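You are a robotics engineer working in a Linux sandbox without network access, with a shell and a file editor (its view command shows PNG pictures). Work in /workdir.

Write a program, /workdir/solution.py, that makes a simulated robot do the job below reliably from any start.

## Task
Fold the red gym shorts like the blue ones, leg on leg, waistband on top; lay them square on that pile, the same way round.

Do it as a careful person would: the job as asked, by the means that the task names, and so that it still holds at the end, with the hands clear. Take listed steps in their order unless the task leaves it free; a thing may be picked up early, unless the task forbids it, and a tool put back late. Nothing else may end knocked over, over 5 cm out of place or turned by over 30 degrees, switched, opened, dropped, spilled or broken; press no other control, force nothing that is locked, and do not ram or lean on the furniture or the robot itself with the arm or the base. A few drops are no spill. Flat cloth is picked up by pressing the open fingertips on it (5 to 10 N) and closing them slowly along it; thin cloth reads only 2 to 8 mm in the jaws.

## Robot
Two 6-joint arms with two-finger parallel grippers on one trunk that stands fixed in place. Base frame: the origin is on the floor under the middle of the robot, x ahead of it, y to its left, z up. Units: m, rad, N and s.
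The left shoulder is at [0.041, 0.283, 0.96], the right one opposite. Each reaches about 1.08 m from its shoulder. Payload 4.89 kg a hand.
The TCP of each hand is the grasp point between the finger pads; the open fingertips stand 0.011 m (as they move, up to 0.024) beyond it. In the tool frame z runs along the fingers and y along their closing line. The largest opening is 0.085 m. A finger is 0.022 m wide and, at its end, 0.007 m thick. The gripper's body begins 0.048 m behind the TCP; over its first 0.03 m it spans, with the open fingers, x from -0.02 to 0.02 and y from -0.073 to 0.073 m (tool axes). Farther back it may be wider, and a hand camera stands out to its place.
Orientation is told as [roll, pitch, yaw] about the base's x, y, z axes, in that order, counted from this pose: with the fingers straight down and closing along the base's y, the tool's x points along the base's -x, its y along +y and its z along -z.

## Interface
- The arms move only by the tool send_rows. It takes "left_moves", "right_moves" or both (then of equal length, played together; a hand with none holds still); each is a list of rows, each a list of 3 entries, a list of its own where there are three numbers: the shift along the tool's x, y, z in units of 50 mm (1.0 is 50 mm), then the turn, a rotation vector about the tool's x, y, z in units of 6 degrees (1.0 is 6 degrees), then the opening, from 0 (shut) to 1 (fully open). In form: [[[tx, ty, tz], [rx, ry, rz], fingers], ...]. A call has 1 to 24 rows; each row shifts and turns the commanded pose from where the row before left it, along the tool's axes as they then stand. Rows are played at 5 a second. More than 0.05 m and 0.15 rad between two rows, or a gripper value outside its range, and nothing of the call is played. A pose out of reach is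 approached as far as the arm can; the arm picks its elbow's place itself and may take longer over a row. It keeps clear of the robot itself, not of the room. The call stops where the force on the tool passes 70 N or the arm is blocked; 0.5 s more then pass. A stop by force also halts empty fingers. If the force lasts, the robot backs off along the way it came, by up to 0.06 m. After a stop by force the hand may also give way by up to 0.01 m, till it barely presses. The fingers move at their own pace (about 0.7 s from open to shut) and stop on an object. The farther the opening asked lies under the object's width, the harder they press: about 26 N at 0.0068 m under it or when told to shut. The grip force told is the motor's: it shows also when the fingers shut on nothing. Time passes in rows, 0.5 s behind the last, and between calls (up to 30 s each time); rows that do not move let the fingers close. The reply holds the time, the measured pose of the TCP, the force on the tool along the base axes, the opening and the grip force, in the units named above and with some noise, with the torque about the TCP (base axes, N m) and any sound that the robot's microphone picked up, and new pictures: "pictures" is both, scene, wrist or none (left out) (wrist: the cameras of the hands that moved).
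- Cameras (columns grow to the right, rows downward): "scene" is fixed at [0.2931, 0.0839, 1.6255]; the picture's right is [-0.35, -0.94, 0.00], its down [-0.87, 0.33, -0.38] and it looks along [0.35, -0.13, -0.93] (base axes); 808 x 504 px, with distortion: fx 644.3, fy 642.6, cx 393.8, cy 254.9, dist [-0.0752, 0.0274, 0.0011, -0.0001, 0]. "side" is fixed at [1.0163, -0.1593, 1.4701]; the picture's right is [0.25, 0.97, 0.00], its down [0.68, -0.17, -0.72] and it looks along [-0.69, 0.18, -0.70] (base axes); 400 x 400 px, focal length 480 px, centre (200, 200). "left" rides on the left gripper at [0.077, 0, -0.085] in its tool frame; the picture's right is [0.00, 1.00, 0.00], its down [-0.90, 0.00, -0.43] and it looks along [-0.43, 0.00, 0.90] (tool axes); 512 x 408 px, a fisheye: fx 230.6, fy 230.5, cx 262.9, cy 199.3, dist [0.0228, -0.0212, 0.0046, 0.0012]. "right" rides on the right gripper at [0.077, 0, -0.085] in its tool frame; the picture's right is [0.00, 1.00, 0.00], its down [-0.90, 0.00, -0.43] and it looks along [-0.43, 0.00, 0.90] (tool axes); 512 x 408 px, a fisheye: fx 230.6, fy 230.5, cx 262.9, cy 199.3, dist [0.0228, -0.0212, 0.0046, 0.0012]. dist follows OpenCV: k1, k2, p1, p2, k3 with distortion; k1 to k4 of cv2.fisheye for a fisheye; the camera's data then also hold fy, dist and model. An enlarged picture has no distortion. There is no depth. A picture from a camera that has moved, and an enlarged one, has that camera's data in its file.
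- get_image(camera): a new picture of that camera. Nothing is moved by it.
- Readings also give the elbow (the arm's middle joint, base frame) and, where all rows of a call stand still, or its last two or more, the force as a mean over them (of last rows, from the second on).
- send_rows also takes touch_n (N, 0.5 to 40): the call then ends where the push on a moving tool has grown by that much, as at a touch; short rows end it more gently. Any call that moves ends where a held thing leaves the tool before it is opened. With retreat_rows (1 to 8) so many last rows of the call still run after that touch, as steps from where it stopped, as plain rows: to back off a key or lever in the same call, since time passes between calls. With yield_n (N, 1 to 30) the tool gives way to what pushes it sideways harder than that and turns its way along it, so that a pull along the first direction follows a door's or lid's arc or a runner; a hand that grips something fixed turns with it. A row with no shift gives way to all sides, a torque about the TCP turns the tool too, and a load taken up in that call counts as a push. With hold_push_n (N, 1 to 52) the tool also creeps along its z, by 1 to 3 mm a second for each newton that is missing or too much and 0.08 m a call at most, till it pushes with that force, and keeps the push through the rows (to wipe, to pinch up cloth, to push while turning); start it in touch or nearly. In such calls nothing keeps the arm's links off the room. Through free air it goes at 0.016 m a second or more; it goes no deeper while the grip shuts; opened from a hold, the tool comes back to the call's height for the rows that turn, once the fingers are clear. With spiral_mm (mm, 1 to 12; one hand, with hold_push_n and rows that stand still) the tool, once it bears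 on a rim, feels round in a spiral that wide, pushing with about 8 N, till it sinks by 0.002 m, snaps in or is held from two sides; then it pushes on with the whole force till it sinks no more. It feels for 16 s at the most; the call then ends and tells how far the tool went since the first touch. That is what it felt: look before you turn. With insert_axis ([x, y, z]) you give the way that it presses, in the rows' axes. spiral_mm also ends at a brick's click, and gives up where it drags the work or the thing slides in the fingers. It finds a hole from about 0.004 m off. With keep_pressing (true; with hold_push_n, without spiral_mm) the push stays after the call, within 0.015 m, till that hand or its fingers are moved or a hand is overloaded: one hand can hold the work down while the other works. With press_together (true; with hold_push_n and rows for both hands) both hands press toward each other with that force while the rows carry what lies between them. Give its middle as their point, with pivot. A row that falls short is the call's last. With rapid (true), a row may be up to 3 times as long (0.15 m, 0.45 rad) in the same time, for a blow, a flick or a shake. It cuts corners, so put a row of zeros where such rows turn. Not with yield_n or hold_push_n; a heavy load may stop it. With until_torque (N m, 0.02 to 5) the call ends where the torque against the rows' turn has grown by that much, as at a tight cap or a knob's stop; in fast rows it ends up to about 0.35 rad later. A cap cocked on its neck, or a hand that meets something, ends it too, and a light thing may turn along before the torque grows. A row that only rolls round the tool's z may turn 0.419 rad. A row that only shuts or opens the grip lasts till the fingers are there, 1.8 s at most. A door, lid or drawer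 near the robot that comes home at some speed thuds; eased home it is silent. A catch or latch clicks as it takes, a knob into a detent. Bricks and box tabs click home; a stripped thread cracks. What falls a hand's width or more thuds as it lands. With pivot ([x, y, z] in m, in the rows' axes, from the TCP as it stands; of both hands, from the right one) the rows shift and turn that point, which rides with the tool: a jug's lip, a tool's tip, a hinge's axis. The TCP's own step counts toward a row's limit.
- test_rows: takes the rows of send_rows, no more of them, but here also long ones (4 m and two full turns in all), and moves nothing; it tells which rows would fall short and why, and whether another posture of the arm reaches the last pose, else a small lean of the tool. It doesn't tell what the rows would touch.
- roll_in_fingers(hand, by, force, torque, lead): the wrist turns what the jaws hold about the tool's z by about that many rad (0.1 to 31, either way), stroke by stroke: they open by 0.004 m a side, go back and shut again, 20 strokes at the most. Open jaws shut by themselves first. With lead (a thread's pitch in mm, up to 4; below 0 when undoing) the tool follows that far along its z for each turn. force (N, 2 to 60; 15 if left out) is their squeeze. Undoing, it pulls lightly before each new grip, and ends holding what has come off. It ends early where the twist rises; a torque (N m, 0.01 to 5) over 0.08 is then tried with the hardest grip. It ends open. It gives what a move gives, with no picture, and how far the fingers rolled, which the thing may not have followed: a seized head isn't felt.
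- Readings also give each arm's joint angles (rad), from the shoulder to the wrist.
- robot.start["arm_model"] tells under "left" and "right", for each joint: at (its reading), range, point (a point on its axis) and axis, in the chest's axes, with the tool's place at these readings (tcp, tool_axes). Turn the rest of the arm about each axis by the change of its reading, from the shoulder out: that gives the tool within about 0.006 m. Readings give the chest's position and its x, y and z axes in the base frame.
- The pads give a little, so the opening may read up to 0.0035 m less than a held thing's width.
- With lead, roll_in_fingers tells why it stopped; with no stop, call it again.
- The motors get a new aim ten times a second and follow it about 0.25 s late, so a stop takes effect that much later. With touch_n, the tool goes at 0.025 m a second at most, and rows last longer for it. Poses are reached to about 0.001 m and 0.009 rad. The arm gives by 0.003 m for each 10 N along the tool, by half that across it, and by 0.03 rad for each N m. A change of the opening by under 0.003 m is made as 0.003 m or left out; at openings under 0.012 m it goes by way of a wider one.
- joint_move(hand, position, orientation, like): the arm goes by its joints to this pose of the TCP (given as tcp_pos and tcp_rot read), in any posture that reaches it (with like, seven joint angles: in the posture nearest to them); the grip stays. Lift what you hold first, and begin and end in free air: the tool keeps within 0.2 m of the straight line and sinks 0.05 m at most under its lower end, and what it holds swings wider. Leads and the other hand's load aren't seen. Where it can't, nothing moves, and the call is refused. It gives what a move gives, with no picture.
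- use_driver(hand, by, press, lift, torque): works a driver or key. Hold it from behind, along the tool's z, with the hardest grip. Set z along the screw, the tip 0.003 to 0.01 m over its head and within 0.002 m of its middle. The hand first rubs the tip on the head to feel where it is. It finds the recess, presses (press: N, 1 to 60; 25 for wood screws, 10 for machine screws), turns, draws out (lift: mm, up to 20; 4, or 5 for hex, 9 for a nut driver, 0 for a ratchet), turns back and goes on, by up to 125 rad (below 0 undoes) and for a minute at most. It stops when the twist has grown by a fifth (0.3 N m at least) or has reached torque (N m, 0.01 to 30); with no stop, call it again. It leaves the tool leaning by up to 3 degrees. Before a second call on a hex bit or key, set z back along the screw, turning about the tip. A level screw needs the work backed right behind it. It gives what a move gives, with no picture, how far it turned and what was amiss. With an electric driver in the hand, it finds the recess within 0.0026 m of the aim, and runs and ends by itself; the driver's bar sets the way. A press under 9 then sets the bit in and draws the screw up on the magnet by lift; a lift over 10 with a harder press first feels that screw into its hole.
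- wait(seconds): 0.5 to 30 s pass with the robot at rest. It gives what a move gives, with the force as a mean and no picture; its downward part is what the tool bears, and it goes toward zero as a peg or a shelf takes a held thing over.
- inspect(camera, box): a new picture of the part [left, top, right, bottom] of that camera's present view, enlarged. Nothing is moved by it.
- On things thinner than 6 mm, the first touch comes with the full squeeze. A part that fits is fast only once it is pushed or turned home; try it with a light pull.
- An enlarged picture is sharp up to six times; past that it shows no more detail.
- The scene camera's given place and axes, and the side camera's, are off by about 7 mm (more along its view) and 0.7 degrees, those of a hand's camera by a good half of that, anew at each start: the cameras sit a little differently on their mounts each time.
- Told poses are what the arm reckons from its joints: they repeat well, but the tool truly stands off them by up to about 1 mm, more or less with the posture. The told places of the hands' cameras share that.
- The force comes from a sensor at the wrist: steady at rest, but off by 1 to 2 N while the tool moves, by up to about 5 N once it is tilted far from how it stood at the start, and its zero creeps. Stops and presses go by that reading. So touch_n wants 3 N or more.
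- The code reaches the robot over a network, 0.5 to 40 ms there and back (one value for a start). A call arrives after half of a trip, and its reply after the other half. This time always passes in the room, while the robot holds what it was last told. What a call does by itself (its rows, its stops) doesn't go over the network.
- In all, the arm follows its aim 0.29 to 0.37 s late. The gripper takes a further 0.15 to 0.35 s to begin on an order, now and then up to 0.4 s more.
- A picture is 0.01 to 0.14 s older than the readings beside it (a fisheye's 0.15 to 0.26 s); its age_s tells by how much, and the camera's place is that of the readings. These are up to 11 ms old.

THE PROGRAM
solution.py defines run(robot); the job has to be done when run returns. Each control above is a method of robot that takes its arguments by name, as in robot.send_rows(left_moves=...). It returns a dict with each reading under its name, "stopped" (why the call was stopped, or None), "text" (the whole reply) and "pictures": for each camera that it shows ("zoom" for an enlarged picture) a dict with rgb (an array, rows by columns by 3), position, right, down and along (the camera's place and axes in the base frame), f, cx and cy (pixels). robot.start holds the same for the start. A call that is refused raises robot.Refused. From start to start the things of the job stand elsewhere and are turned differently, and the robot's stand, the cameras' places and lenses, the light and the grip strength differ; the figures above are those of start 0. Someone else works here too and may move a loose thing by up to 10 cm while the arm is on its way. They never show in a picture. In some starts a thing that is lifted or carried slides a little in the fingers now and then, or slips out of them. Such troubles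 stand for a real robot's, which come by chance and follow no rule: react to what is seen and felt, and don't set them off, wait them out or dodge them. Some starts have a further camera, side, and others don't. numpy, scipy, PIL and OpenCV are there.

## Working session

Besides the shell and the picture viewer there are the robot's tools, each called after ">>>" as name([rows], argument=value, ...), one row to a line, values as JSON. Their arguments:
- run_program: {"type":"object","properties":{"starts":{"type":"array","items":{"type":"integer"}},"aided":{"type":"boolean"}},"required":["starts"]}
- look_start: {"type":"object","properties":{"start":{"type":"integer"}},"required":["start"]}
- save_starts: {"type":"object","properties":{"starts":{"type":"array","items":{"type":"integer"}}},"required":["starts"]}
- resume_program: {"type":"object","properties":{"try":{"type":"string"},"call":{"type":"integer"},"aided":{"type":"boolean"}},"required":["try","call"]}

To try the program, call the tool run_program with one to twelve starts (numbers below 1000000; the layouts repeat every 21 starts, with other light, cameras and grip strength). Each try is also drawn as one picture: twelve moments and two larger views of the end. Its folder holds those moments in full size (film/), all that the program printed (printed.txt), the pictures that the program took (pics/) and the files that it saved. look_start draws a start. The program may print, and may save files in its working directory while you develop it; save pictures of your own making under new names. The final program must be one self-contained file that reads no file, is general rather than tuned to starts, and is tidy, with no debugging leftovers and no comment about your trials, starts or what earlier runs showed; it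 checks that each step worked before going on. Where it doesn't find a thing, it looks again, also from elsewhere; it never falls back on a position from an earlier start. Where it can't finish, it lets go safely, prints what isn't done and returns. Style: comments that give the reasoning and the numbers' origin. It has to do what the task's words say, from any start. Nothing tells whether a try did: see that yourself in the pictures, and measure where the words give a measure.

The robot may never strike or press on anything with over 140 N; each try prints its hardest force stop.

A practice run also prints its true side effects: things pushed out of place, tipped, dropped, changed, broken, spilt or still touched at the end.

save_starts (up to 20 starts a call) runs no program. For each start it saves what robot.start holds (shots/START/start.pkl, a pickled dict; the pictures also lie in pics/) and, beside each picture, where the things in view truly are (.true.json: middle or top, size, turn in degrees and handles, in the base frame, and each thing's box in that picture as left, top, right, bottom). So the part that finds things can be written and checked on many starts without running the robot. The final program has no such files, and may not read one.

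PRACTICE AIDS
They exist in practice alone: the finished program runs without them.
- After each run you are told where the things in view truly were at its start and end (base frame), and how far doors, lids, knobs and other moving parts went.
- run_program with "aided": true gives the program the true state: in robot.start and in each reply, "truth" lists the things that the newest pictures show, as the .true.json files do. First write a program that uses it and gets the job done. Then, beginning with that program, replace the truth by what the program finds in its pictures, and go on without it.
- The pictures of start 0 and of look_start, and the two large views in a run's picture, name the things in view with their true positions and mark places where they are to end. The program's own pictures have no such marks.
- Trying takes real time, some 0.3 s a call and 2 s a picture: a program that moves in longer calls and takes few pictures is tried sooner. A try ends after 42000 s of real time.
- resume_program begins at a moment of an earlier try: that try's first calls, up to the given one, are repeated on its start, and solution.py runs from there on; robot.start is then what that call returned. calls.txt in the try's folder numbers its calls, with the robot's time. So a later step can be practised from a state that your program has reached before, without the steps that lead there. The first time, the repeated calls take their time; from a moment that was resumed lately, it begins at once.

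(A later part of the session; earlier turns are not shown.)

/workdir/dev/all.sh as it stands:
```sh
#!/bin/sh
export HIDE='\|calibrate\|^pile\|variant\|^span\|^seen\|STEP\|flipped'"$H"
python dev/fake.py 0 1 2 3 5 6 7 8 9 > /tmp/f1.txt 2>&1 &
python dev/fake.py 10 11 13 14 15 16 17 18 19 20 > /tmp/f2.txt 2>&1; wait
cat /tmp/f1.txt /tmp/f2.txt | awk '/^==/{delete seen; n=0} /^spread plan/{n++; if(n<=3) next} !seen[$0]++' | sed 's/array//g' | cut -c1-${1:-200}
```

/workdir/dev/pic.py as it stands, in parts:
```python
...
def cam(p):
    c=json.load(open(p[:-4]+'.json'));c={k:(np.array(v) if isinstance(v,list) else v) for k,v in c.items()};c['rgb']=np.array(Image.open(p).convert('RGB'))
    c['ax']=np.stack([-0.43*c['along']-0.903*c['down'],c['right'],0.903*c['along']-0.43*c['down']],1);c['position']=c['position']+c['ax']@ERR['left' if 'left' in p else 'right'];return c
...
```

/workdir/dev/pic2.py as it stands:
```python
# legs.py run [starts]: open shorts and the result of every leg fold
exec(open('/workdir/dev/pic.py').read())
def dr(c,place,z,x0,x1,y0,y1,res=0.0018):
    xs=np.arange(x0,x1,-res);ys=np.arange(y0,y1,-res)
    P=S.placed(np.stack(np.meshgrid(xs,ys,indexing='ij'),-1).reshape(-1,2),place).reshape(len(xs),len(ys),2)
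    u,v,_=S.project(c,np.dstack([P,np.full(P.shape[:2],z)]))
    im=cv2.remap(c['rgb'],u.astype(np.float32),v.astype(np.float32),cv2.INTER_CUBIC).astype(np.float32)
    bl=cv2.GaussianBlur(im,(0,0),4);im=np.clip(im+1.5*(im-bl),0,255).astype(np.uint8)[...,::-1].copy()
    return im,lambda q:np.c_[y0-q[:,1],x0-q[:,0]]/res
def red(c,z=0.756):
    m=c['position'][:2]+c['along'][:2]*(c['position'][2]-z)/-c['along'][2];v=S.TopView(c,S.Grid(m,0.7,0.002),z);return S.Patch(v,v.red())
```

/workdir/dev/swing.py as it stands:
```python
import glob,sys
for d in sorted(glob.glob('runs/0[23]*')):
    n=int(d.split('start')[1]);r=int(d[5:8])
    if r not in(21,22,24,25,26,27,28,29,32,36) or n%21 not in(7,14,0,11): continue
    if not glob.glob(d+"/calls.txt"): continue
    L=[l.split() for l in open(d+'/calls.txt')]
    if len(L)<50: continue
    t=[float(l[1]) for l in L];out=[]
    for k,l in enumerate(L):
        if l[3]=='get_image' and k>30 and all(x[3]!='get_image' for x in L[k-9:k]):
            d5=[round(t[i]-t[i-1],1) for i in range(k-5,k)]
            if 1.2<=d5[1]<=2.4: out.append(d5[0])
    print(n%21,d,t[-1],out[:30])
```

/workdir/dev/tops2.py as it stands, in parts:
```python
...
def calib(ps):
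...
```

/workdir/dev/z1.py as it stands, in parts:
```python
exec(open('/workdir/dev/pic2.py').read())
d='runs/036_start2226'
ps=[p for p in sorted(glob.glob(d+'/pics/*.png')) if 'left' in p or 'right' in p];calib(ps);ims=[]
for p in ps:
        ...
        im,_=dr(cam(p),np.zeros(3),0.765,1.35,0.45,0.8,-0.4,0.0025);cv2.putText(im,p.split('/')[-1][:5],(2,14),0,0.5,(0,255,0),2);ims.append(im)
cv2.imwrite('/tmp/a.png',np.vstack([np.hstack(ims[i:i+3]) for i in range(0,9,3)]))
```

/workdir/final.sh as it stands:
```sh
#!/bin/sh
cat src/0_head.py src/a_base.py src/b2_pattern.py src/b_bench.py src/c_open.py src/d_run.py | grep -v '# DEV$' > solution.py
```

```bash
cd /workdir; grep -c "lie folded" /tmp/dry.txt; grep -i "^==\|going back\|not done\|error\|CLASH\|RAISED" /tmp/dry.txt | tr '\n' '|'; echo; sed -i 's/^    L=\[l.split/    if not glob.glob(d+"\/calls.txt"): continue\n    L=[l.split/' dev/swing.py; python dev/swing.py | sort -n -s -k1,1; grep -E "spread>carry" runs/021_start49/log.txt | sed -E 's/ M\[[^]]*\]//g' | cut -c1-260 | head -12; sed -n 1,80p dev/fake.py
```

```text
0

0 runs/021_start42 254.1 [2.7, 2.9]
0 runs/022_start1008 435.5 [2.5, 2.8, 2.7, 2.5, 2.7]
0 runs/024_start1029 251.0 [2.7, 3.7]
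0 runs/026_start2121 260.5 [2.4, 2.8]
0 runs/028_start2163 243.3 [2.4, 2.8]
0 runs/032_start2205 564.9 [2.7, 2.8, 2.8, 2.5, 2.9, 2.8]
0 runs/036_start2226 1684.2 [3.4, 2.7, 2.5, 2.4, 2.5, 2.7, 2.5, 2.9, 1.9, 1.6, 2.5, 2.9, 2.6, 3.1, 1.3, 2.9, 2.6, 3.2, 3.1, 2.7, 3.2, 1.9, 2.5]
7 runs/021_start49 426.8 [3.1, 2.8, 3.0, 3.1, 2.9]
7 runs/022_start1015 577.2 [2.8, 3.0, 3.0, 2.9, 2.8, 3.0, 2.8, 3.8]
7 runs/026_start2128 830.1 [2.8, 2.9, 2.6, 2.9, 2.7, 2.9, 3.1, 3.0, 2.7]
7 runs/027_start2149 382.5 [3.0, 3.0, 3.0, 2.5, 2.5]
7 runs/032_start2212 2329.5 [2.7, 1.3, 2.9, 3.0, 2.6, 2.7, 2.8, 2.8, 2.8, 2.8, 2.8, 2.9, 2.7, 2.8, 2.7, 2.7, 2.9, 2.8, 2.9, 2.9, 3.0, 2.7, 2.9, 3.0, 2.8, 2.7, 2.9, 2.8, 2.9, 2.8]
7 runs/036_start2233 1735.4 [2.8, 2.6, 2.7, 2.7, 3.0, 2.9, 2.9, 2.5, 2.5, 2.8, 2.9, 2.7, 2.9, 2.8, 2.8, 2.9, 2.7, 2.9, 2.9, 2.7, 2.7, 2.8, 2.7, 2.9, 2.6, 2.9, 2.8, 2.6]
11 runs/022_start1019 283.2 [2.3, 2.4, 2.6, 2.9]
11 runs/026_start2132 674.6 [2.5, 2.5, 2.7, 2.6, 2.6, 2.8, 2.7, 2.6, 2.8]
11 runs/028_start2174 373.2 [2.3, 2.4, 2.3, 2.4, 3.8]
11 runs/029_start2195 666.6 [2.4, 2.4, 3.0, 2.8, 2.4, 2.4, 3.1, 3.3, 2.4, 3.0]
11 runs/032_start2216 1536.0 [2.6, 2.6, 2.8, 2.6, 2.7, 2.7, 2.6, 2.8, 2.8, 2.6, 2.8, 2.6, 2.7, 2.8, 2.8, 2.7, 2.8, 2.7, 2.6, 2.8, 2.9, 2.7, 2.8, 2.8, 2.6, 2.9]
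14 runs/021_start56 293.2 [2.9, 3.2]
14 runs/025_start2114 933.6 [2.9, 2.9, 2.9, 2.9, 3.2, 2.9, 2.8, 3.0, 2.8, 2.9]
14 runs/028_start2156 691.1 [2.7, 2.9, 3.0, 2.8, 2.6, 2.6]
14 runs/029_start2135 2189.7 [2.9, 2.6, 2.9, 2.9, 2.9, 2.5, 2.9, 2.9, 2.9, 2.9, 2.9, 2.6, 2.6, 2.8, 3.0, 2.9, 2.5, 2.6, 2.9, 2.9, 2.6, 2.8, 3.2, 2.6, 3.1, 2.6, 3.3, 2.8, 2.8]
14 runs/036_start2219 590.6 [2.8, 2.9, 3.0, 2.9, 3.1]
#56 t=136.9 w=1359 do>step>shake_out>spread>carry>play n=7 {'touch_n': 5} l[0.529, 0.188, 1.275] F[1.2, -3.3, -1.2] w0.0032 r[0.667, -0.322, 1.272] F[-1.5, 3.6, -0.8] w0.0064 STOP stopped in row 5 (left hand): the force on the tool changed by as much as was as
#57 t=140.0 w=1418 do>step>shake_out>spread>carry>play n=10 {'rapid': True} l[0.453, 0.163, 0.81] F[1.5, -2.0, -0.1] w0.0032 r[0.588, -0.343, 0.81] F[-0.2, 3.0, 0.5] w0.006 
#58 t=141.2 w=1449 do>step>shake_out>spread>carry>play n=3  l[0.415, 0.151, 0.787] F[1.9, -1.1, 0.6] w0.0032 r[0.549, -0.349, 0.788] F[0.4, 2.9, 2.0] w0.006 
#68 t=172.7 w=1846 do>step>spread_by_waist>spread>carry>play n=3 {'touch_n': 5} l[0.499, -0.151, 1.304] F[3.5, 1.9, -0.7] w0.0036 r[0.812, -0.116, 1.3] F[-3.1, -1.1, -2.5] w0.0041 STOP stopped in row 2 (right hand): the force on the tool changed by as much as 
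#69 t=175.5 w=1902 do>step>spread_by_waist>spread>carry>play n=9 {'rapid': True} l[0.511, -0.233, 0.81] F[2.4, 2.0, 1.0] w0.0032 r[0.829, -0.192, 0.81] F[-2.6, -0.3, 0.4] w0.0041 
#70 t=176.8 w=1931 do>step>spread_by_waist>spread>carry>play n=3  l[0.519, -0.273, 0.788] F[1.4, 2.6, 3.1] w0.0036 r[0.832, -0.231, 0.788] F[-1.0, 0.5, 0.7] w0.0041 
#96 t=255.2 w=3221 do>step>shake_out>spread>carry>play n=8 {'touch_n': 5} l[0.531, 0.18, 1.274] F[1.5, -3.2, -0.9] w0.0032 r[0.664, -0.316, 1.274] F[-1.1, 3.1, -0.7] w0.0036 STOP stopped in row 6 (right hand): the force on the tool changed by as much as was as
#97 t=258.2 w=3264 do>step>shake_out>spread>carry>play n=10 {'rapid': True} l[0.456, 0.156, 0.81] F[1.6, -1.7, 0.4] w0.0032 r[0.588, -0.333, 0.81] F[0.0, 1.9, 0.9] w0.0036 
#98 t=259.5 w=3284 do>step>shake_out>spread>carry>play n=3  l[0.416, 0.144, 0.787] F[1.3, -1.1, -0.2] w0.0032 r[0.547, -0.341, 0.789] F[2.1, 2.4, 7.6] w0.0036 
#108 t=290.7 w=3682 do>step>spread_by_waist>spread>carry>play n=5 {'touch_n': 5} l[0.489, -0.152, 1.306] F[3.1, 1.6, -0.8] w0.0048 r[0.82, -0.114, 1.303] F[-3.2, -1.7, -2.3] w0.0036 STOP stopped in row 4 (right hand): the force on the tool changed by as much a
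#109 t=293.8 w=3754 do>step>spread_by_waist>spread>carry>play n=9 {'rapid': True} l[0.501, -0.235, 0.809] F[0.8, 0.8, -0.2] w0.0048 r[0.835, -0.192, 0.809] F[-1.0, -0.2, 0.3] w0.0036 
#110 t=295.0 w=3790 do>step>spread_by_waist>spread>carry>play n=3  l[0.509, -0.274, 0.788] F[0.6, 2.1, 1.4] w0.0048 r[0.841, -0.23, 0.788] F[-0.7, 1.1, 2.9] w0.0036 
"""Kinematic stand-in for the robot: the cloth is drawn wherever the program expects it. Catches crashes and bad rows."""
import pickle,numpy as np,cv2,sys,os,time,traceback
from scipy.spatial.transform import Rotation as Ro
M=pickle.load(open('/workdir/dev/maps.pkl','rb'))
class Fake:
    class Refused(Exception):pass
    def __init__(s,i,G):
        s.G=G;S=pickle.load(open('/workdir/runs/009_start10/my/start.pkl','rb'));s.start=dict(S);s.m=M[i]
        s.grid=G['Grid']((0.8,0),(0.8,1.5),0.002);s.red=s.m['heap'];s.band=None;s.blue=s.m['goal'].copy();s.redz=0.754
        s.p={h:np.array(S[h+'_tcp_pos']) for h in G['HANDS']};s.R={h:Ro.from_euler('xyz',S[h+'_tcp_rot']).as_matrix()@G['FINGERS_DOWN'] for h in s.p}
        s.w={h:0.085 for h in s.p};s.t=0;s.n=0
        s.cam={h:{k:((S['pictures'][h][k]-(s.p[h] if k=='position' else 0))@s.R[h]) for k in('position','right','down','along')} for h in s.p}
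        s.body=G['Body'](s);J,B=G['Job'],G['Bench']
        for C,n in ((J,'look'),(J,'lower_seam'),(B,'push_tray')):
            if not hasattr(C,'_'+n): setattr(C,'_'+n,getattr(C,n))
        def look(j,points,margin=0.05,height=0.004):
            P=np.array(points)
            if P.ndim==2 and (len(P)<30 or height>0.01):
                s.red=P;s.redz=0.75+height;s.band=None
                if len(P)==4:
                    s.n+=1
                    if s.n==1: s.red=np.array([P[0],P[1],P[2]*.6+P[3]*.4,P[2]*.5+P[3]*.5])
                    else: s.red=np.array([P[0],(P[0]+P[1])*.43+(P[2]+P[3])*.07,P[1],P[2]*.8+P[1]*.13+P[0]*.07,P[3]*.8+P[0]*.13+P[1]*.07])
            return J._look(j,points,margin,height)
        def push(b,pushed):
            old=b.pile.copy();B._push_tray(b,pushed);s.blue+=b.pile-old;print('push',round(pushed,3),'cloth off tray',b.off_tray(s.red).min().round(3))
        def lower(j,fit,place,hands):
            pulled=np.linalg.norm(place[:2]-fit.place[:2])>0.01
            s.red=G['placed'](G['OPEN'],np.r_[G['placed']((-0.01,0.02),place),place[2]+0.08] if pulled else place+[0,0,0.03]);return J._lower_seam(j,fit,place,hands)
        J.lower_seam=lower;J.look=look;B.push_tray=push
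    def reply(s,st=None,pics={}):
        o=dict(stopped=st,text='t:',t=round(s.t,1),pictures=pics,truth=s.start['truth'])
        for h in s.p:
            o[h+'_tcp_pos']=s.p[h].round(4).tolist();o[h+'_tcp_rot']=Ro.from_matrix(s.R[h]@s.G['FINGERS_DOWN']).as_euler('xyz').round(3).tolist()
            o[h+'_grip_width']=round(s.w[h],4);o[h+'_grip_force']=26;o[h+'_contact_force']=[0,0,0]
        return o
    def send_rows(s,**k):
        hs=[h for h in s.p if h+'_moves' in k];n=len(k[hs[0]+'_moves']);assert 1<=n<=24 and all(len(k[h+'_moves'])==n for h in hs)
        m=3 if k.get('rapid') else 1;s.t+=0.5+n/5;worst=1;gap=1;low=1
        assert not(k.get('rapid') and k.get('hold_push_n'))
        for i in range(n):
            for h in hs:
                t,r,g=k[h+'_moves'][i];t=np.array(t)*.05;r=np.radians(r)*6
                assert np.linalg.norm(t)<=.05*m and np.linalg.norm(r)<=.15*m and 0<=g<=1,(t,r,g)
                s.p[h]=s.p[h]+s.R[h]@t;s.R[h]=s.R[h]@Ro.from_rotvec(r).as_matrix();s.w[h]=g*.085 if g>0 else (.006 if k.get('hold_push_n') or s.w[h]==.006 else 0)
                if k.get('touch_n')==5 and len(hs)==1 and s.p[h][2]<0.772: s.p[h][2]=0.772;return s.reply('touch')
            s.body.reading=s.reply();P={h:s.body.pose(h) for h in s.p}
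            low=min(low,*[min(P[h][2]+s.G['shorter'](s.w[h]),(s.body.arm[h].balls(P[h])[:,2]-s.G['Arm'].RADII)[[13,15,16,17]].min())-0.75 for h in hs])
            worst=min(worst,*[s.body.arm[h].slack(P[h]) for h in hs]);gap=min(gap,s.body.gap(**P))
        st='>'.join(x.name for x in traceback.extract_stack() if x.filename.endswith('solution.py') and x.name not in('run','send','move','main','do','step','f'))
        if worst<-0.006 or gap<0.03 or low<0: print('WARN slack %.3f gap %.3f low %.3f'%(worst,gap,low),st)
        if st.endswith('pinch') and k.get('hold_push_n'):
            q=[(round(float(np.linalg.norm(P[h][4:])),2),round(float(s.R[h][2,1]),2)) for h in hs]
            if max(a for a,b in q)>0.3 or max(abs(b) for a,b in q)>0.03: print('slant,unlevel',q,st)
        return s.reply()
    def get_image(s,camera):
        if camera not in s.p: return s.reply()
        h=camera;c=dict(s.start['pictures'][h]);G=s.G
        for k,v in s.cam[h].items(): c[k]=s.R[h]@v+(s.p[h] if k=='position' else 0)
        v,u=np.indices((408,512));x=(u-c['cx'])/c['f'];y=(v-c['cy'])/c['fy'];td=np.hypot(x,y)+1e-9;th=td.copy();k=c['dist']
        for _ in range(4): a=th*th;th=td/(1+a*(k[0]+a*(k[1]+a*(k[2]+a*k[3]))))
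        d=(np.sin(th)*x/td)[...,None]*c['right']+(np.sin(th)*y/td)[...,None]*c['down']+np.cos(th)[...,None]*c['along']
        im=np.full((408,512,3),110,np.uint8)
        L=[(s.m['table'],.75,(225,190,130)),(G['placed'](G['FOLDED']*[1,-1],s.blue),.786,(45,60,105)),(s.red,s.redz,(190,65,55))]
        if s.band is not None:
            n=0.0025*G['left_of'](G['unit'](s.band[1]-s.band[0]));L.append((np.vstack([s.band+n,s.band[::-1]-n]),s.redz,(160,55,46)))
        for poly,z,col in L:
            P=c['position'][:2]+d[...,:2]*((c['position'][2]-z)/np.maximum(-d[...,2],.01))[...,None]
            q=((P-s.grid.corner)/s.grid.cell).astype(np.float32)
            im[cv2.remap(s.grid.filled(poly).astype(np.uint8),q[...,1],q[...,0],0)>0]=col
        c['rgb']=im
        return s.reply(pics={h:c})
if __name__=='__main__':
    os.makedirs('/tmp/fk%d'%os.getpid(),exist_ok=True);os.chdir('/tmp/fk%d'%os.getpid())
    G={};exec(compile(open('/workdir/solution.py').read(),'solution.py','exec'),G)
    for i in map(int,sys.argv[1:]):
        t=time.time();G['run'](Fake(i,G));print('==',i,round(time.time()-t,1),flush=True);os.system("grep -v '^#\\|TRUE%s' log.txt; grep '^#.* t=' log.txt|tail -1|cut -c1-20"%os.environ.get('HIDE',''))
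```

```bash
cd /workdir; cat > dev/z2.py <<'E'
exec(open('/workdir/dev/pic2.py').read())
ims=[]
for d,ks,pl in(('runs/036_start2233',(130,218,274,317,370,412,500,620,645,206),(0.462,-0.104,3.403)),('runs/036_start2226',(229,275,387,216,165),(0.894,-0.056,5.76))):
  ps=[p for p in sorted(glob.glob(d+'/pics/*.png')) if 'left' in p or 'right' in p];calib(ps)
  for k in ks:
    p=[p for p in ps if int(p.split('/')[-1].split('_')[0])==k][0]
    im,_=dr(cam(p),np.array(pl),0.756,0.1,-0.65,0.42,-0.42,0.0025);cv2.putText(im,d[-4:]+' %d'%k,(2,14),0,0.5,(0,255,0),2);ims.append(im)
cv2.imwrite('/tmp/a.png',np.vstack([np.hstack(ims[i:i+5]) for i in range(0,15,5)]))
E
python dev/z2.py; grep -c "lie folded" /tmp/dry.txt; grep -i "^==\|going back\|not done\|error\|CLASH\|RAISED" /tmp/dry.txt | tr '\n' '|'; pgrep -f fake.py; cat /tmp/f1.txt | grep '^=='
```

```text
0
17858
17859
== 0 21.8
== 1 40.8
== 2 32.4
== 3 36.2
== 5 40.2
== 6 36.4
```

View /tmp/a.png

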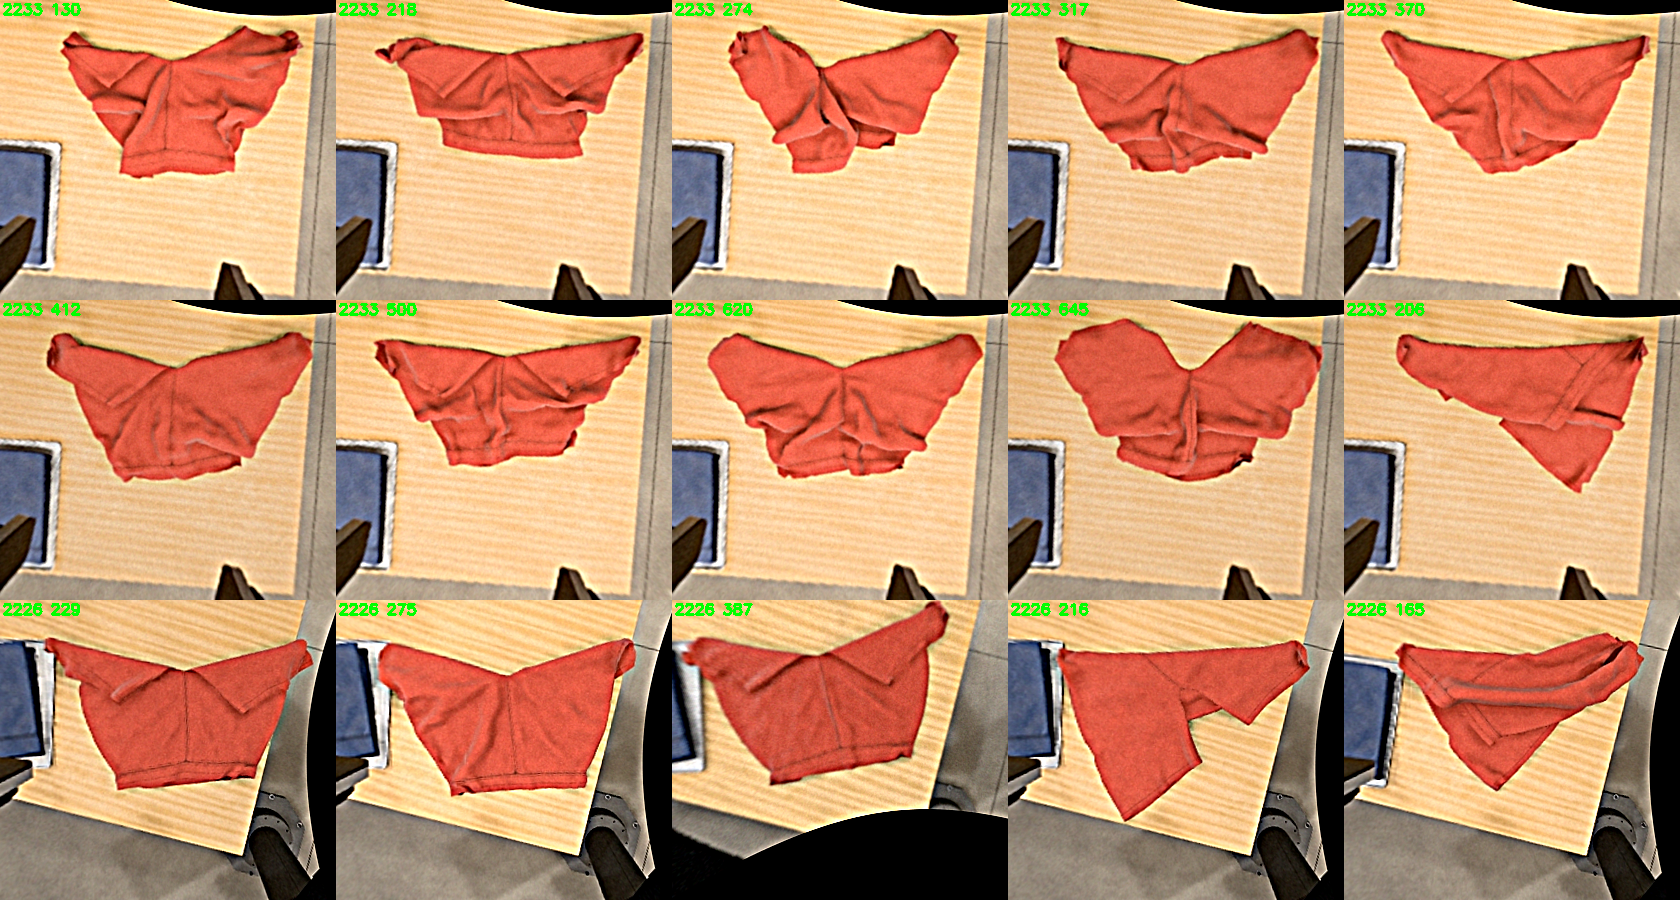

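```bash
cd /workdir; grep -c "lie folded" /tmp/dry.txt; grep "^==\|RAISED\|Going back\|CLASH\|Error" /tmp/dry.txt | head -80; ps aux | grep -c "all.sh"; ls; wc -l src/*.py
```

```text
19
== 0 21.8
Going back a step: the fingers did not get hold of the cloth.
== 1 40.8
== 2 32.4
== 3 36.2
== 5 40.2
== 6 36.4
== 7 36.4
== 8 35.5
== 9 34.2
== 10 34.1
== 11 31.4
== 13 35.5
== 14 33.9
== 15 36.1
RAISED spread 0.021
== 16 33.6
== 17 43.1
== 18 37.3
== 19 19.6
== 20 39.3
1
build.sh
buildr.sh
cand.py
dev
final.sh
final_v1.py
final_v2.py
final_v3.py
final_v4.py
final_v5.py
final_v6.py
pics
runs
shots
solution.py
src
src_v1
src_v2
src_v3
src_v4
src_v5
src_v6
src_v7
src_v8
src_v9
start0
   12 src/0_head.py
  446 src/a_base.py
   74 src/b2_pattern.py
  401 src/b_bench.py
  654 src/c_open.py
   10 src/d_run.py
 1597 total
```

```bash
cd /workdir; ./final.sh; cp solution.py final_v7.py; cp -r src src_v10; python -m py_compile solution.py && echo ok; python -m pyflakes solution.py 2>&1 | head; grep -n "DEV\|open(\|imwrite\|pickle\|truth" solution.py | head; wc -l solution.py; diff final_v6.py solution.py
```

```text
ok
python3.13: No module named pyflakes
1153:            return self.go_on_from_open(fit)
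1163:    def go_on_from_open(self, fit):
1582 solution.py
557c557
<         self.pile_seen = False  # from near
---
>         self.tray_home = None  # where its middle was first seen from near
631a632,637
>     def clear_of_tray(self, pose):
>         """The pose, raised if need be so that the fingers pass 0.02 m over the pile and do not drag it along.
>         Opened to let go, they reach 0.027 m to either side."""
>         least = np.interp(self.off_tray(pose[:2]), (0.027, 0.05), (PILE_HEIGHT + 0.02, 0.0))
>         return raised(pose, max(self.top + least - pose[2], 0))
> 
794c800,803
<         if not self.pile_seen or (patch.view.red() & (patch.depth > -0.008)).sum() < 30:
---
>         if self.tray_home is None:
>             self.fit_pile(patch)
>             self.tray_home = self.tray_middle(0.0)
>         elif (patch.view.red() & (patch.depth > -0.008)).sum() < 30:
796d804
<             self.pile_seen = True
839a848,850
>         # The tray hides part of the table's edge, so on the map even its home may lie near that.
>         if self.on_table(end) < min(self.on_table(self.tray_home) - 0.035, TRAY[0] / 2):
>             raise Setback("pushing the tray would bring it too near to the table's edge")
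1206a1218
>         stops = [{hand: self.bench.clear_of_tray(pose) for hand, pose in stop.items()} for stop in stops]
1259,1260c1271,1273
<         self.look(placed(shape, place))
<         self.place = place
---
>         cloth, self.place = self.look(placed(shape, place)), place
>         if self.bench.off_tray(cloth.outline).min() < 0.02 and self.bench.off_tray(cloth.middle) > 0.1:
>             self.bench.look_at_pile()  # the cloth has brushed the tray, and may have shifted it
```

>>> run_program(starts=[2240,2241,2242,2243,2244,2245,2246,2247,2248,2249], aided=false)

```text
start 2240: the program ran to its end; ended at 2844 s after 1032 calls; force stops 0; side effects: none; picture: runs/040_start2240/film.png
truly, at the start (base frame, m): red gym shorts middle [0.871, -0.212, 0.782], its own corners (two of the hem, then the upper outer ends) [[0.831, -0.193, 0.751], [0.808, -0.315, 0.751], [0.909, -0.345, 0.756], [0.967, -0.228, 0.752]], the middle of its top edge [0.878, -0.292, 0.751], 18% lying open; folded blue shorts middle [0.9, -0.65, 0.778], turned -86.0 degrees; folded blue shorts middle [0.891, -0.652, 0.762], turned -88.0 degrees; linen tray middle [0.902, -0.647, 0.756], turned -87.0 degrees
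truly, at the end (base frame, m): red gym shorts middle [0.883, -0.623, 0.802], its own corners (two of the hem, then the upper outer ends) [[0.95, -0.773, 0.805], [0.879, -0.725, 0.787], [1.032, -0.646, 0.807], [1.007, -0.649, 0.805]], the middle of its top edge [1.017, -0.485, 0.798], 28% lying open
Going back a step: the upper leg does not lie smooth.
Going back a step: the upper leg does not lie smooth.
Going back a step: no corner of the shorts is within reach.
Going back a step: the upper leg does not lie smooth.
Going back a step: the shorts do not lie square on the pile.
Going back a step: the cloth slipped out of the fingers.
The shorts lie folded on the pile, each edge within 15 mm of the pile's; they reach at most 14 mm past the blue outline.

start 2241: the program ran to its end; ended at 269 s after 108 calls; force stops 0; side effects: none; picture: runs/040_start2241/film.png
truly, at the start (base frame, m): red gym shorts middle [0.725, -0.165, 0.782], its own corners (two of the hem, then the upper outer ends) [[0.769, -0.165, 0.751], [0.738, -0.045, 0.751], [0.633, -0.062, 0.756], [0.632, -0.193, 0.752]], the middle of its top edge [0.684, -0.096, 0.751], 19% lying open
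truly, at the end (base frame, m): red gym shorts middle [0.621, 0.452, 0.797], its own corners (two of the hem, then the upper outer ends) [[0.509, 0.581, 0.799], [0.533, 0.605, 0.799], [0.468, 0.49, 0.802], [0.463, 0.463, 0.795]], the middle of its top edge [0.494, 0.302, 0.802], 31% lying open
The shorts lie folded on the pile, each edge within 7 mm of the pile's; they reach at most 10 mm past the blue outline.

start 2242: the program ran to its end; ended at 2896 s after 1050 calls; force stops 0; side effects: none; picture: runs/040_start2242/film.png
truly, at the start (base frame, m): red gym shorts middle [0.595, -0.047, 0.782], its own corners (two of the hem, then the upper outer ends) [[0.633, -0.068, 0.751], [0.66, 0.053, 0.751], [0.559, 0.086, 0.756], [0.498, -0.029, 0.752]], the middle of its top edge [0.59, 0.032, 0.751], 19% lying open
truly, at the end (base frame, m): red gym shorts middle [0.774, -0.035, 0.788], its own corners (two of the hem, then the upper outer ends) [[0.806, -0.004, 0.751], [0.792, -0.093, 0.812], [0.86, 0.047, 0.754], [0.778, -0.112, 0.759]], the middle of its top edge [0.813, -0.118, 0.758], 16% lying open
Going back a step: the cloth slipped out of the fingers.
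Going back a step: the upper leg does not lie smooth.
Going back a step: the upper leg does not lie smooth.
Going back a step: the upper leg does not lie smooth.
Going back a step: the cloth slipped out of the fingers.
Going back a step: the cloth slipped out of the fingers.
Going back a step: the shorts do not lie square on the pile.
Going back a step: the cloth slipped out of the fingers.
Not done: the red shorts do not lie folded on the pile, as the shorts would not come out neatly folded.

start 2243: the program ran to its end; ended at 258 s after 106 calls; force stops 0; side effects: none; picture: runs/040_start2243/film.png
truly, at the start (base frame, m): red gym shorts middle [0.68, -0.416, 0.782], its own corners (two of the hem, then the upper outer ends) [[0.723, -0.423, 0.751], [0.711, -0.3, 0.752], [0.606, -0.3, 0.756], [0.583, -0.428, 0.752]], the middle of its top edge [0.651, -0.341, 0.751], 19% lying open; folded blue shorts middle [0.625, 0.213, 0.778], turned 101.0 degrees; folded blue shorts middle [0.633, 0.215, 0.762], turned 99.0 degrees; linen tray middle [0.623, 0.209, 0.756], turned 100.0 degrees
truly, at the end (base frame, m): red gym shorts middle [0.647, 0.202, 0.797], its own corners (two of the hem, then the upper outer ends) [[0.553, 0.349, 0.788], [0.571, 0.337, 0.788], [0.515, 0.203, 0.835], [0.485, 0.234, 0.797]], the middle of its top edge [0.519, 0.05, 0.79], 31% lying open
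The shorts lie folded on the pile, each edge within 7 mm of the pile's; they reach at most 10 mm past the blue outline.

start 2244: the program ran to its end; ended at 1842 s after 683 calls; force stops 0; side effects: none; picture: runs/040_start2244/film.png
truly, at the start (base frame, m): red gym shorts middle [0.737, 0.043, 0.782], its own corners (two of the hem, then the upper outer ends) [[0.772, 0.017, 0.751], [0.818, 0.132, 0.751], [0.724, 0.181, 0.756], [0.645, 0.076, 0.752]], the middle of its top edge [0.745, 0.123, 0.751], 19% lying open; folded blue shorts middle [0.701, 0.515, 0.778], turned 90.0 degrees; folded blue shorts middle [0.711, 0.517, 0.762], turned 88.0 degrees; linen tray middle [0.699, 0.512, 0.756], turned 89.0 degrees
truly, at the end (base frame, m): red gym shorts middle [0.725, 0.483, 0.798], its own corners (two of the hem, then the upper outer ends) [[0.643, 0.642, 0.788], [0.683, 0.626, 0.793], [0.59, 0.514, 0.817], [0.59, 0.516, 0.793]], the middle of its top edge [0.562, 0.368, 0.799], 30% lying open
Going back a step: part of the shorts sticks out by 17 mm.
Going back a step: no corner of the shorts is within reach.
Going back a step: no corner of the shorts is within reach.
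Going back a step: the cloth slipped out of the fingers.
Going back a step: the shorts do not lie square on the pile.
Going back a step: no corner of the shorts is within reach.
Going back a step: the cloth slipped out of the fingers.
The shorts lie folded on the pile, each edge within 10 mm of the pile's; they reach at most 15 mm past the blue outline.

start 2245: the program ran to its end; ended at 1007 s after 387 calls; force stops 0; side effects: none; picture: runs/040_start2245/film.png
truly, at the start (base frame, m): red gym shorts middle [0.613, 0.026, 0.782], its own corners (two of the hem, then the upper outer ends) [[0.62, -0.017, 0.751], [0.732, 0.035, 0.751], [0.697, 0.135, 0.756], [0.568, 0.113, 0.752]], the middle of its top edge [0.673, 0.079, 0.751], 18% lying open
truly, at the end (base frame, m): red gym shorts middle [0.98, 0.311, 0.798], its own corners (two of the hem, then the upper outer ends) [[1.089, 0.455, 0.79], [1.087, 0.43, 0.788], [0.928, 0.454, 0.805], [0.937, 0.438, 0.818]], the middle of its top edge [0.778, 0.348, 0.796], 30% lying open
Going back a step: part of the shorts sticks out by 21 mm.
Going back a step: the cloth slipped out of the fingers.
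Going back a step: the cloth slipped out of the fingers.
The shorts lie folded on the pile, each edge within 10 mm of the pile's; they reach at most 13 mm past the blue outline.

start 2246: the program ran to its end; ended at 754 s after 279 calls; force stops 0; side effects: none; picture: runs/040_start2246/film.png
truly, at the start (base frame, m): red gym shorts middle [0.764, -0.35, 0.782], its own corners (two of the hem, then the upper outer ends) [[0.808, -0.345, 0.751], [0.761, -0.23, 0.752], [0.659, -0.261, 0.756], [0.675, -0.39, 0.752]], the middle of its top edge [0.715, -0.287, 0.751], 19% lying open; folded blue shorts middle [0.685, 0.178, 0.778], turned 88.0 degrees; folded blue shorts middle [0.695, 0.182, 0.762], turned 86.0 degrees; linen tray middle [0.682, 0.175, 0.756], turned 87.0 degrees
truly, at the end (base frame, m): red gym shorts middle [0.702, 0.167, 0.799], its own corners (two of the hem, then the upper outer ends) [[0.687, 0.321, 0.788], [0.649, 0.33, 0.792], [0.559, 0.226, 0.791], [0.582, 0.189, 0.822]], the middle of its top edge [0.549, 0.049, 0.812], 29% lying open
Going back a step: the upper leg does not lie smooth.
Going back a step: the upper leg does not lie smooth.
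Going back a step: the cloth slipped out of the fingers.
The shorts lie folded on the pile, each edge within 11 mm of the pile's; they reach at most 8 mm past the blue outline.

start 2247: the program ran to its end; ended at 1094 s after 428 calls; force stops 0; side effects: none; picture: runs/040_start2247/film.png
truly, at the start (base frame, m): red gym shorts middle [0.638, 0.086, 0.782], its own corners (two of the hem, then the upper outer ends) [[0.657, 0.047, 0.751], [0.751, 0.127, 0.751], [0.691, 0.214, 0.756], [0.572, 0.159, 0.752]], the middle of its top edge [0.683, 0.153, 0.751], 18% lying open
truly, at the end (base frame, m): red gym shorts middle [0.97, 0.429, 0.799], its own corners (two of the hem, then the upper outer ends) [[0.998, 0.587, 0.795], [1.033, 0.595, 0.798], [0.883, 0.566, 0.818], [0.878, 0.54, 0.794]], the middle of its top edge [0.767, 0.43, 0.795], 30% lying open
Going back a step: part of the shorts sticks out by 18 mm.
Going back a step: the fingers did not get hold of the cloth.
Going back a step: the fingers did not get hold of the cloth.
Going back a step: part of the shorts sticks out by 18 mm.
The shorts lie folded on the pile, each edge within 11 mm of the pile's; they reach at most 14 mm past the blue outline.

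start 2248: the program ran to its end; ended at 592 s after 233 calls; force stops 0; side effects: none; picture: runs/040_start2248/film.png
truly, at the start (base frame, m): red gym shorts middle [0.828, -0.392, 0.782], its own corners (two of the hem, then the upper outer ends) [[0.872, -0.394, 0.751], [0.845, -0.273, 0.751], [0.74, -0.287, 0.756], [0.733, -0.417, 0.752]], the middle of its top edge [0.79, -0.322, 0.751], 19% lying open; folded blue shorts middle [0.653, 0.165, 0.778], turned 99.0 degrees; folded blue shorts middle [0.662, 0.17, 0.762], turned 97.0 degrees; linen tray middle [0.651, 0.161, 0.756], turned 98.0 degrees
truly, at the end (base frame, m): red gym shorts middle [0.675, 0.153, 0.797], its own corners (two of the hem, then the upper outer ends) [[0.573, 0.282, 0.788], [0.636, 0.3, 0.787], [0.522, 0.173, 0.82], [0.528, 0.184, 0.802]], the middle of its top edge [0.536, 0.008, 0.795], 30% lying open
Going back a step: part of the shorts sticks out by 15 mm.
The shorts lie folded on the pile, each edge within 9 mm of the pile's; they reach at most 12 mm past the blue outline.

start 2249: the program ran to its end; ended at 415 s after 159 calls; force stops 0; side effects: none; picture: runs/040_start2249/film.png
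truly, at the start (base frame, m): red gym shorts middle [0.778, 0.224, 0.782], its own corners (two of the hem, then the upper outer ends) [[0.822, 0.23, 0.751], [0.774, 0.344, 0.752], [0.673, 0.313, 0.756], [0.69, 0.183, 0.752]], the middle of its top edge [0.728, 0.286, 0.751], 19% lying open
truly, at the end (base frame, m): red gym shorts middle [0.654, 0.73, 0.797], its own corners (two of the hem, then the upper outer ends) [[0.575, 0.868, 0.797], [0.599, 0.888, 0.788], [0.519, 0.76, 0.823], [0.491, 0.732, 0.793]], the middle of its top edge [0.517, 0.589, 0.81], 30% lying open
The shorts lie folded on the pile, each edge within 7 mm of the pile's; they reach at most 14 mm past the blue outline.
```

```bash
cd /workdir; python dev/tops2.py 040 2240 2241 2243 2244 2245 2246 2247 2248 2249 2>&1 | grep ">>"; cp /tmp/a.png /tmp/tops040.png
```

```text
   >> 2241 shift [1. 2.] turn -0.2 deg size [10. 13.] own-shape stick-out 11 at [-272.  266.] | past blue 9 at [-69. -12.]
   >> 2243 shift [-1.  1.] turn 0.6 deg size [18. 13.] own-shape stick-out 10 at [-39. -13.] | past blue 10 at [-275.  144.]
   >> 2244 shift [-3. -4.] turn -0.6 deg size [24. 11.] own-shape stick-out 18 at [15. 23.] | past blue 14 at [15. 39.]
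   >> 2245 shift [-1.  2.] turn -2.4 deg size [ 0. 22.] own-shape stick-out 14 at [-149.  307.] | past blue 13 at [-153.  306.]
   >> 2246 shift [-4.  1.] turn 0.8 deg size [11.  4.] own-shape stick-out 11 at [-65. 214.] | past blue 8 at [-272.  183.]
   >> 2247 shift [2. 1.] turn 2.7 deg size [18. 11.] own-shape stick-out 17 at [-264.  282.] | past blue 14 at [17. 19.]
   >> 2248 shift [ 0. -1.] turn 0.2 deg size [18. -1.] own-shape stick-out 11 at [14. 21.] | past blue 11 at [14. 21.]
   >> 2249 shift [-2.  1.] turn 0.7 deg size [20. 16.] own-shape stick-out 16 at [ 14. 150.] | past blue 14 at [ 14. 150.]
```

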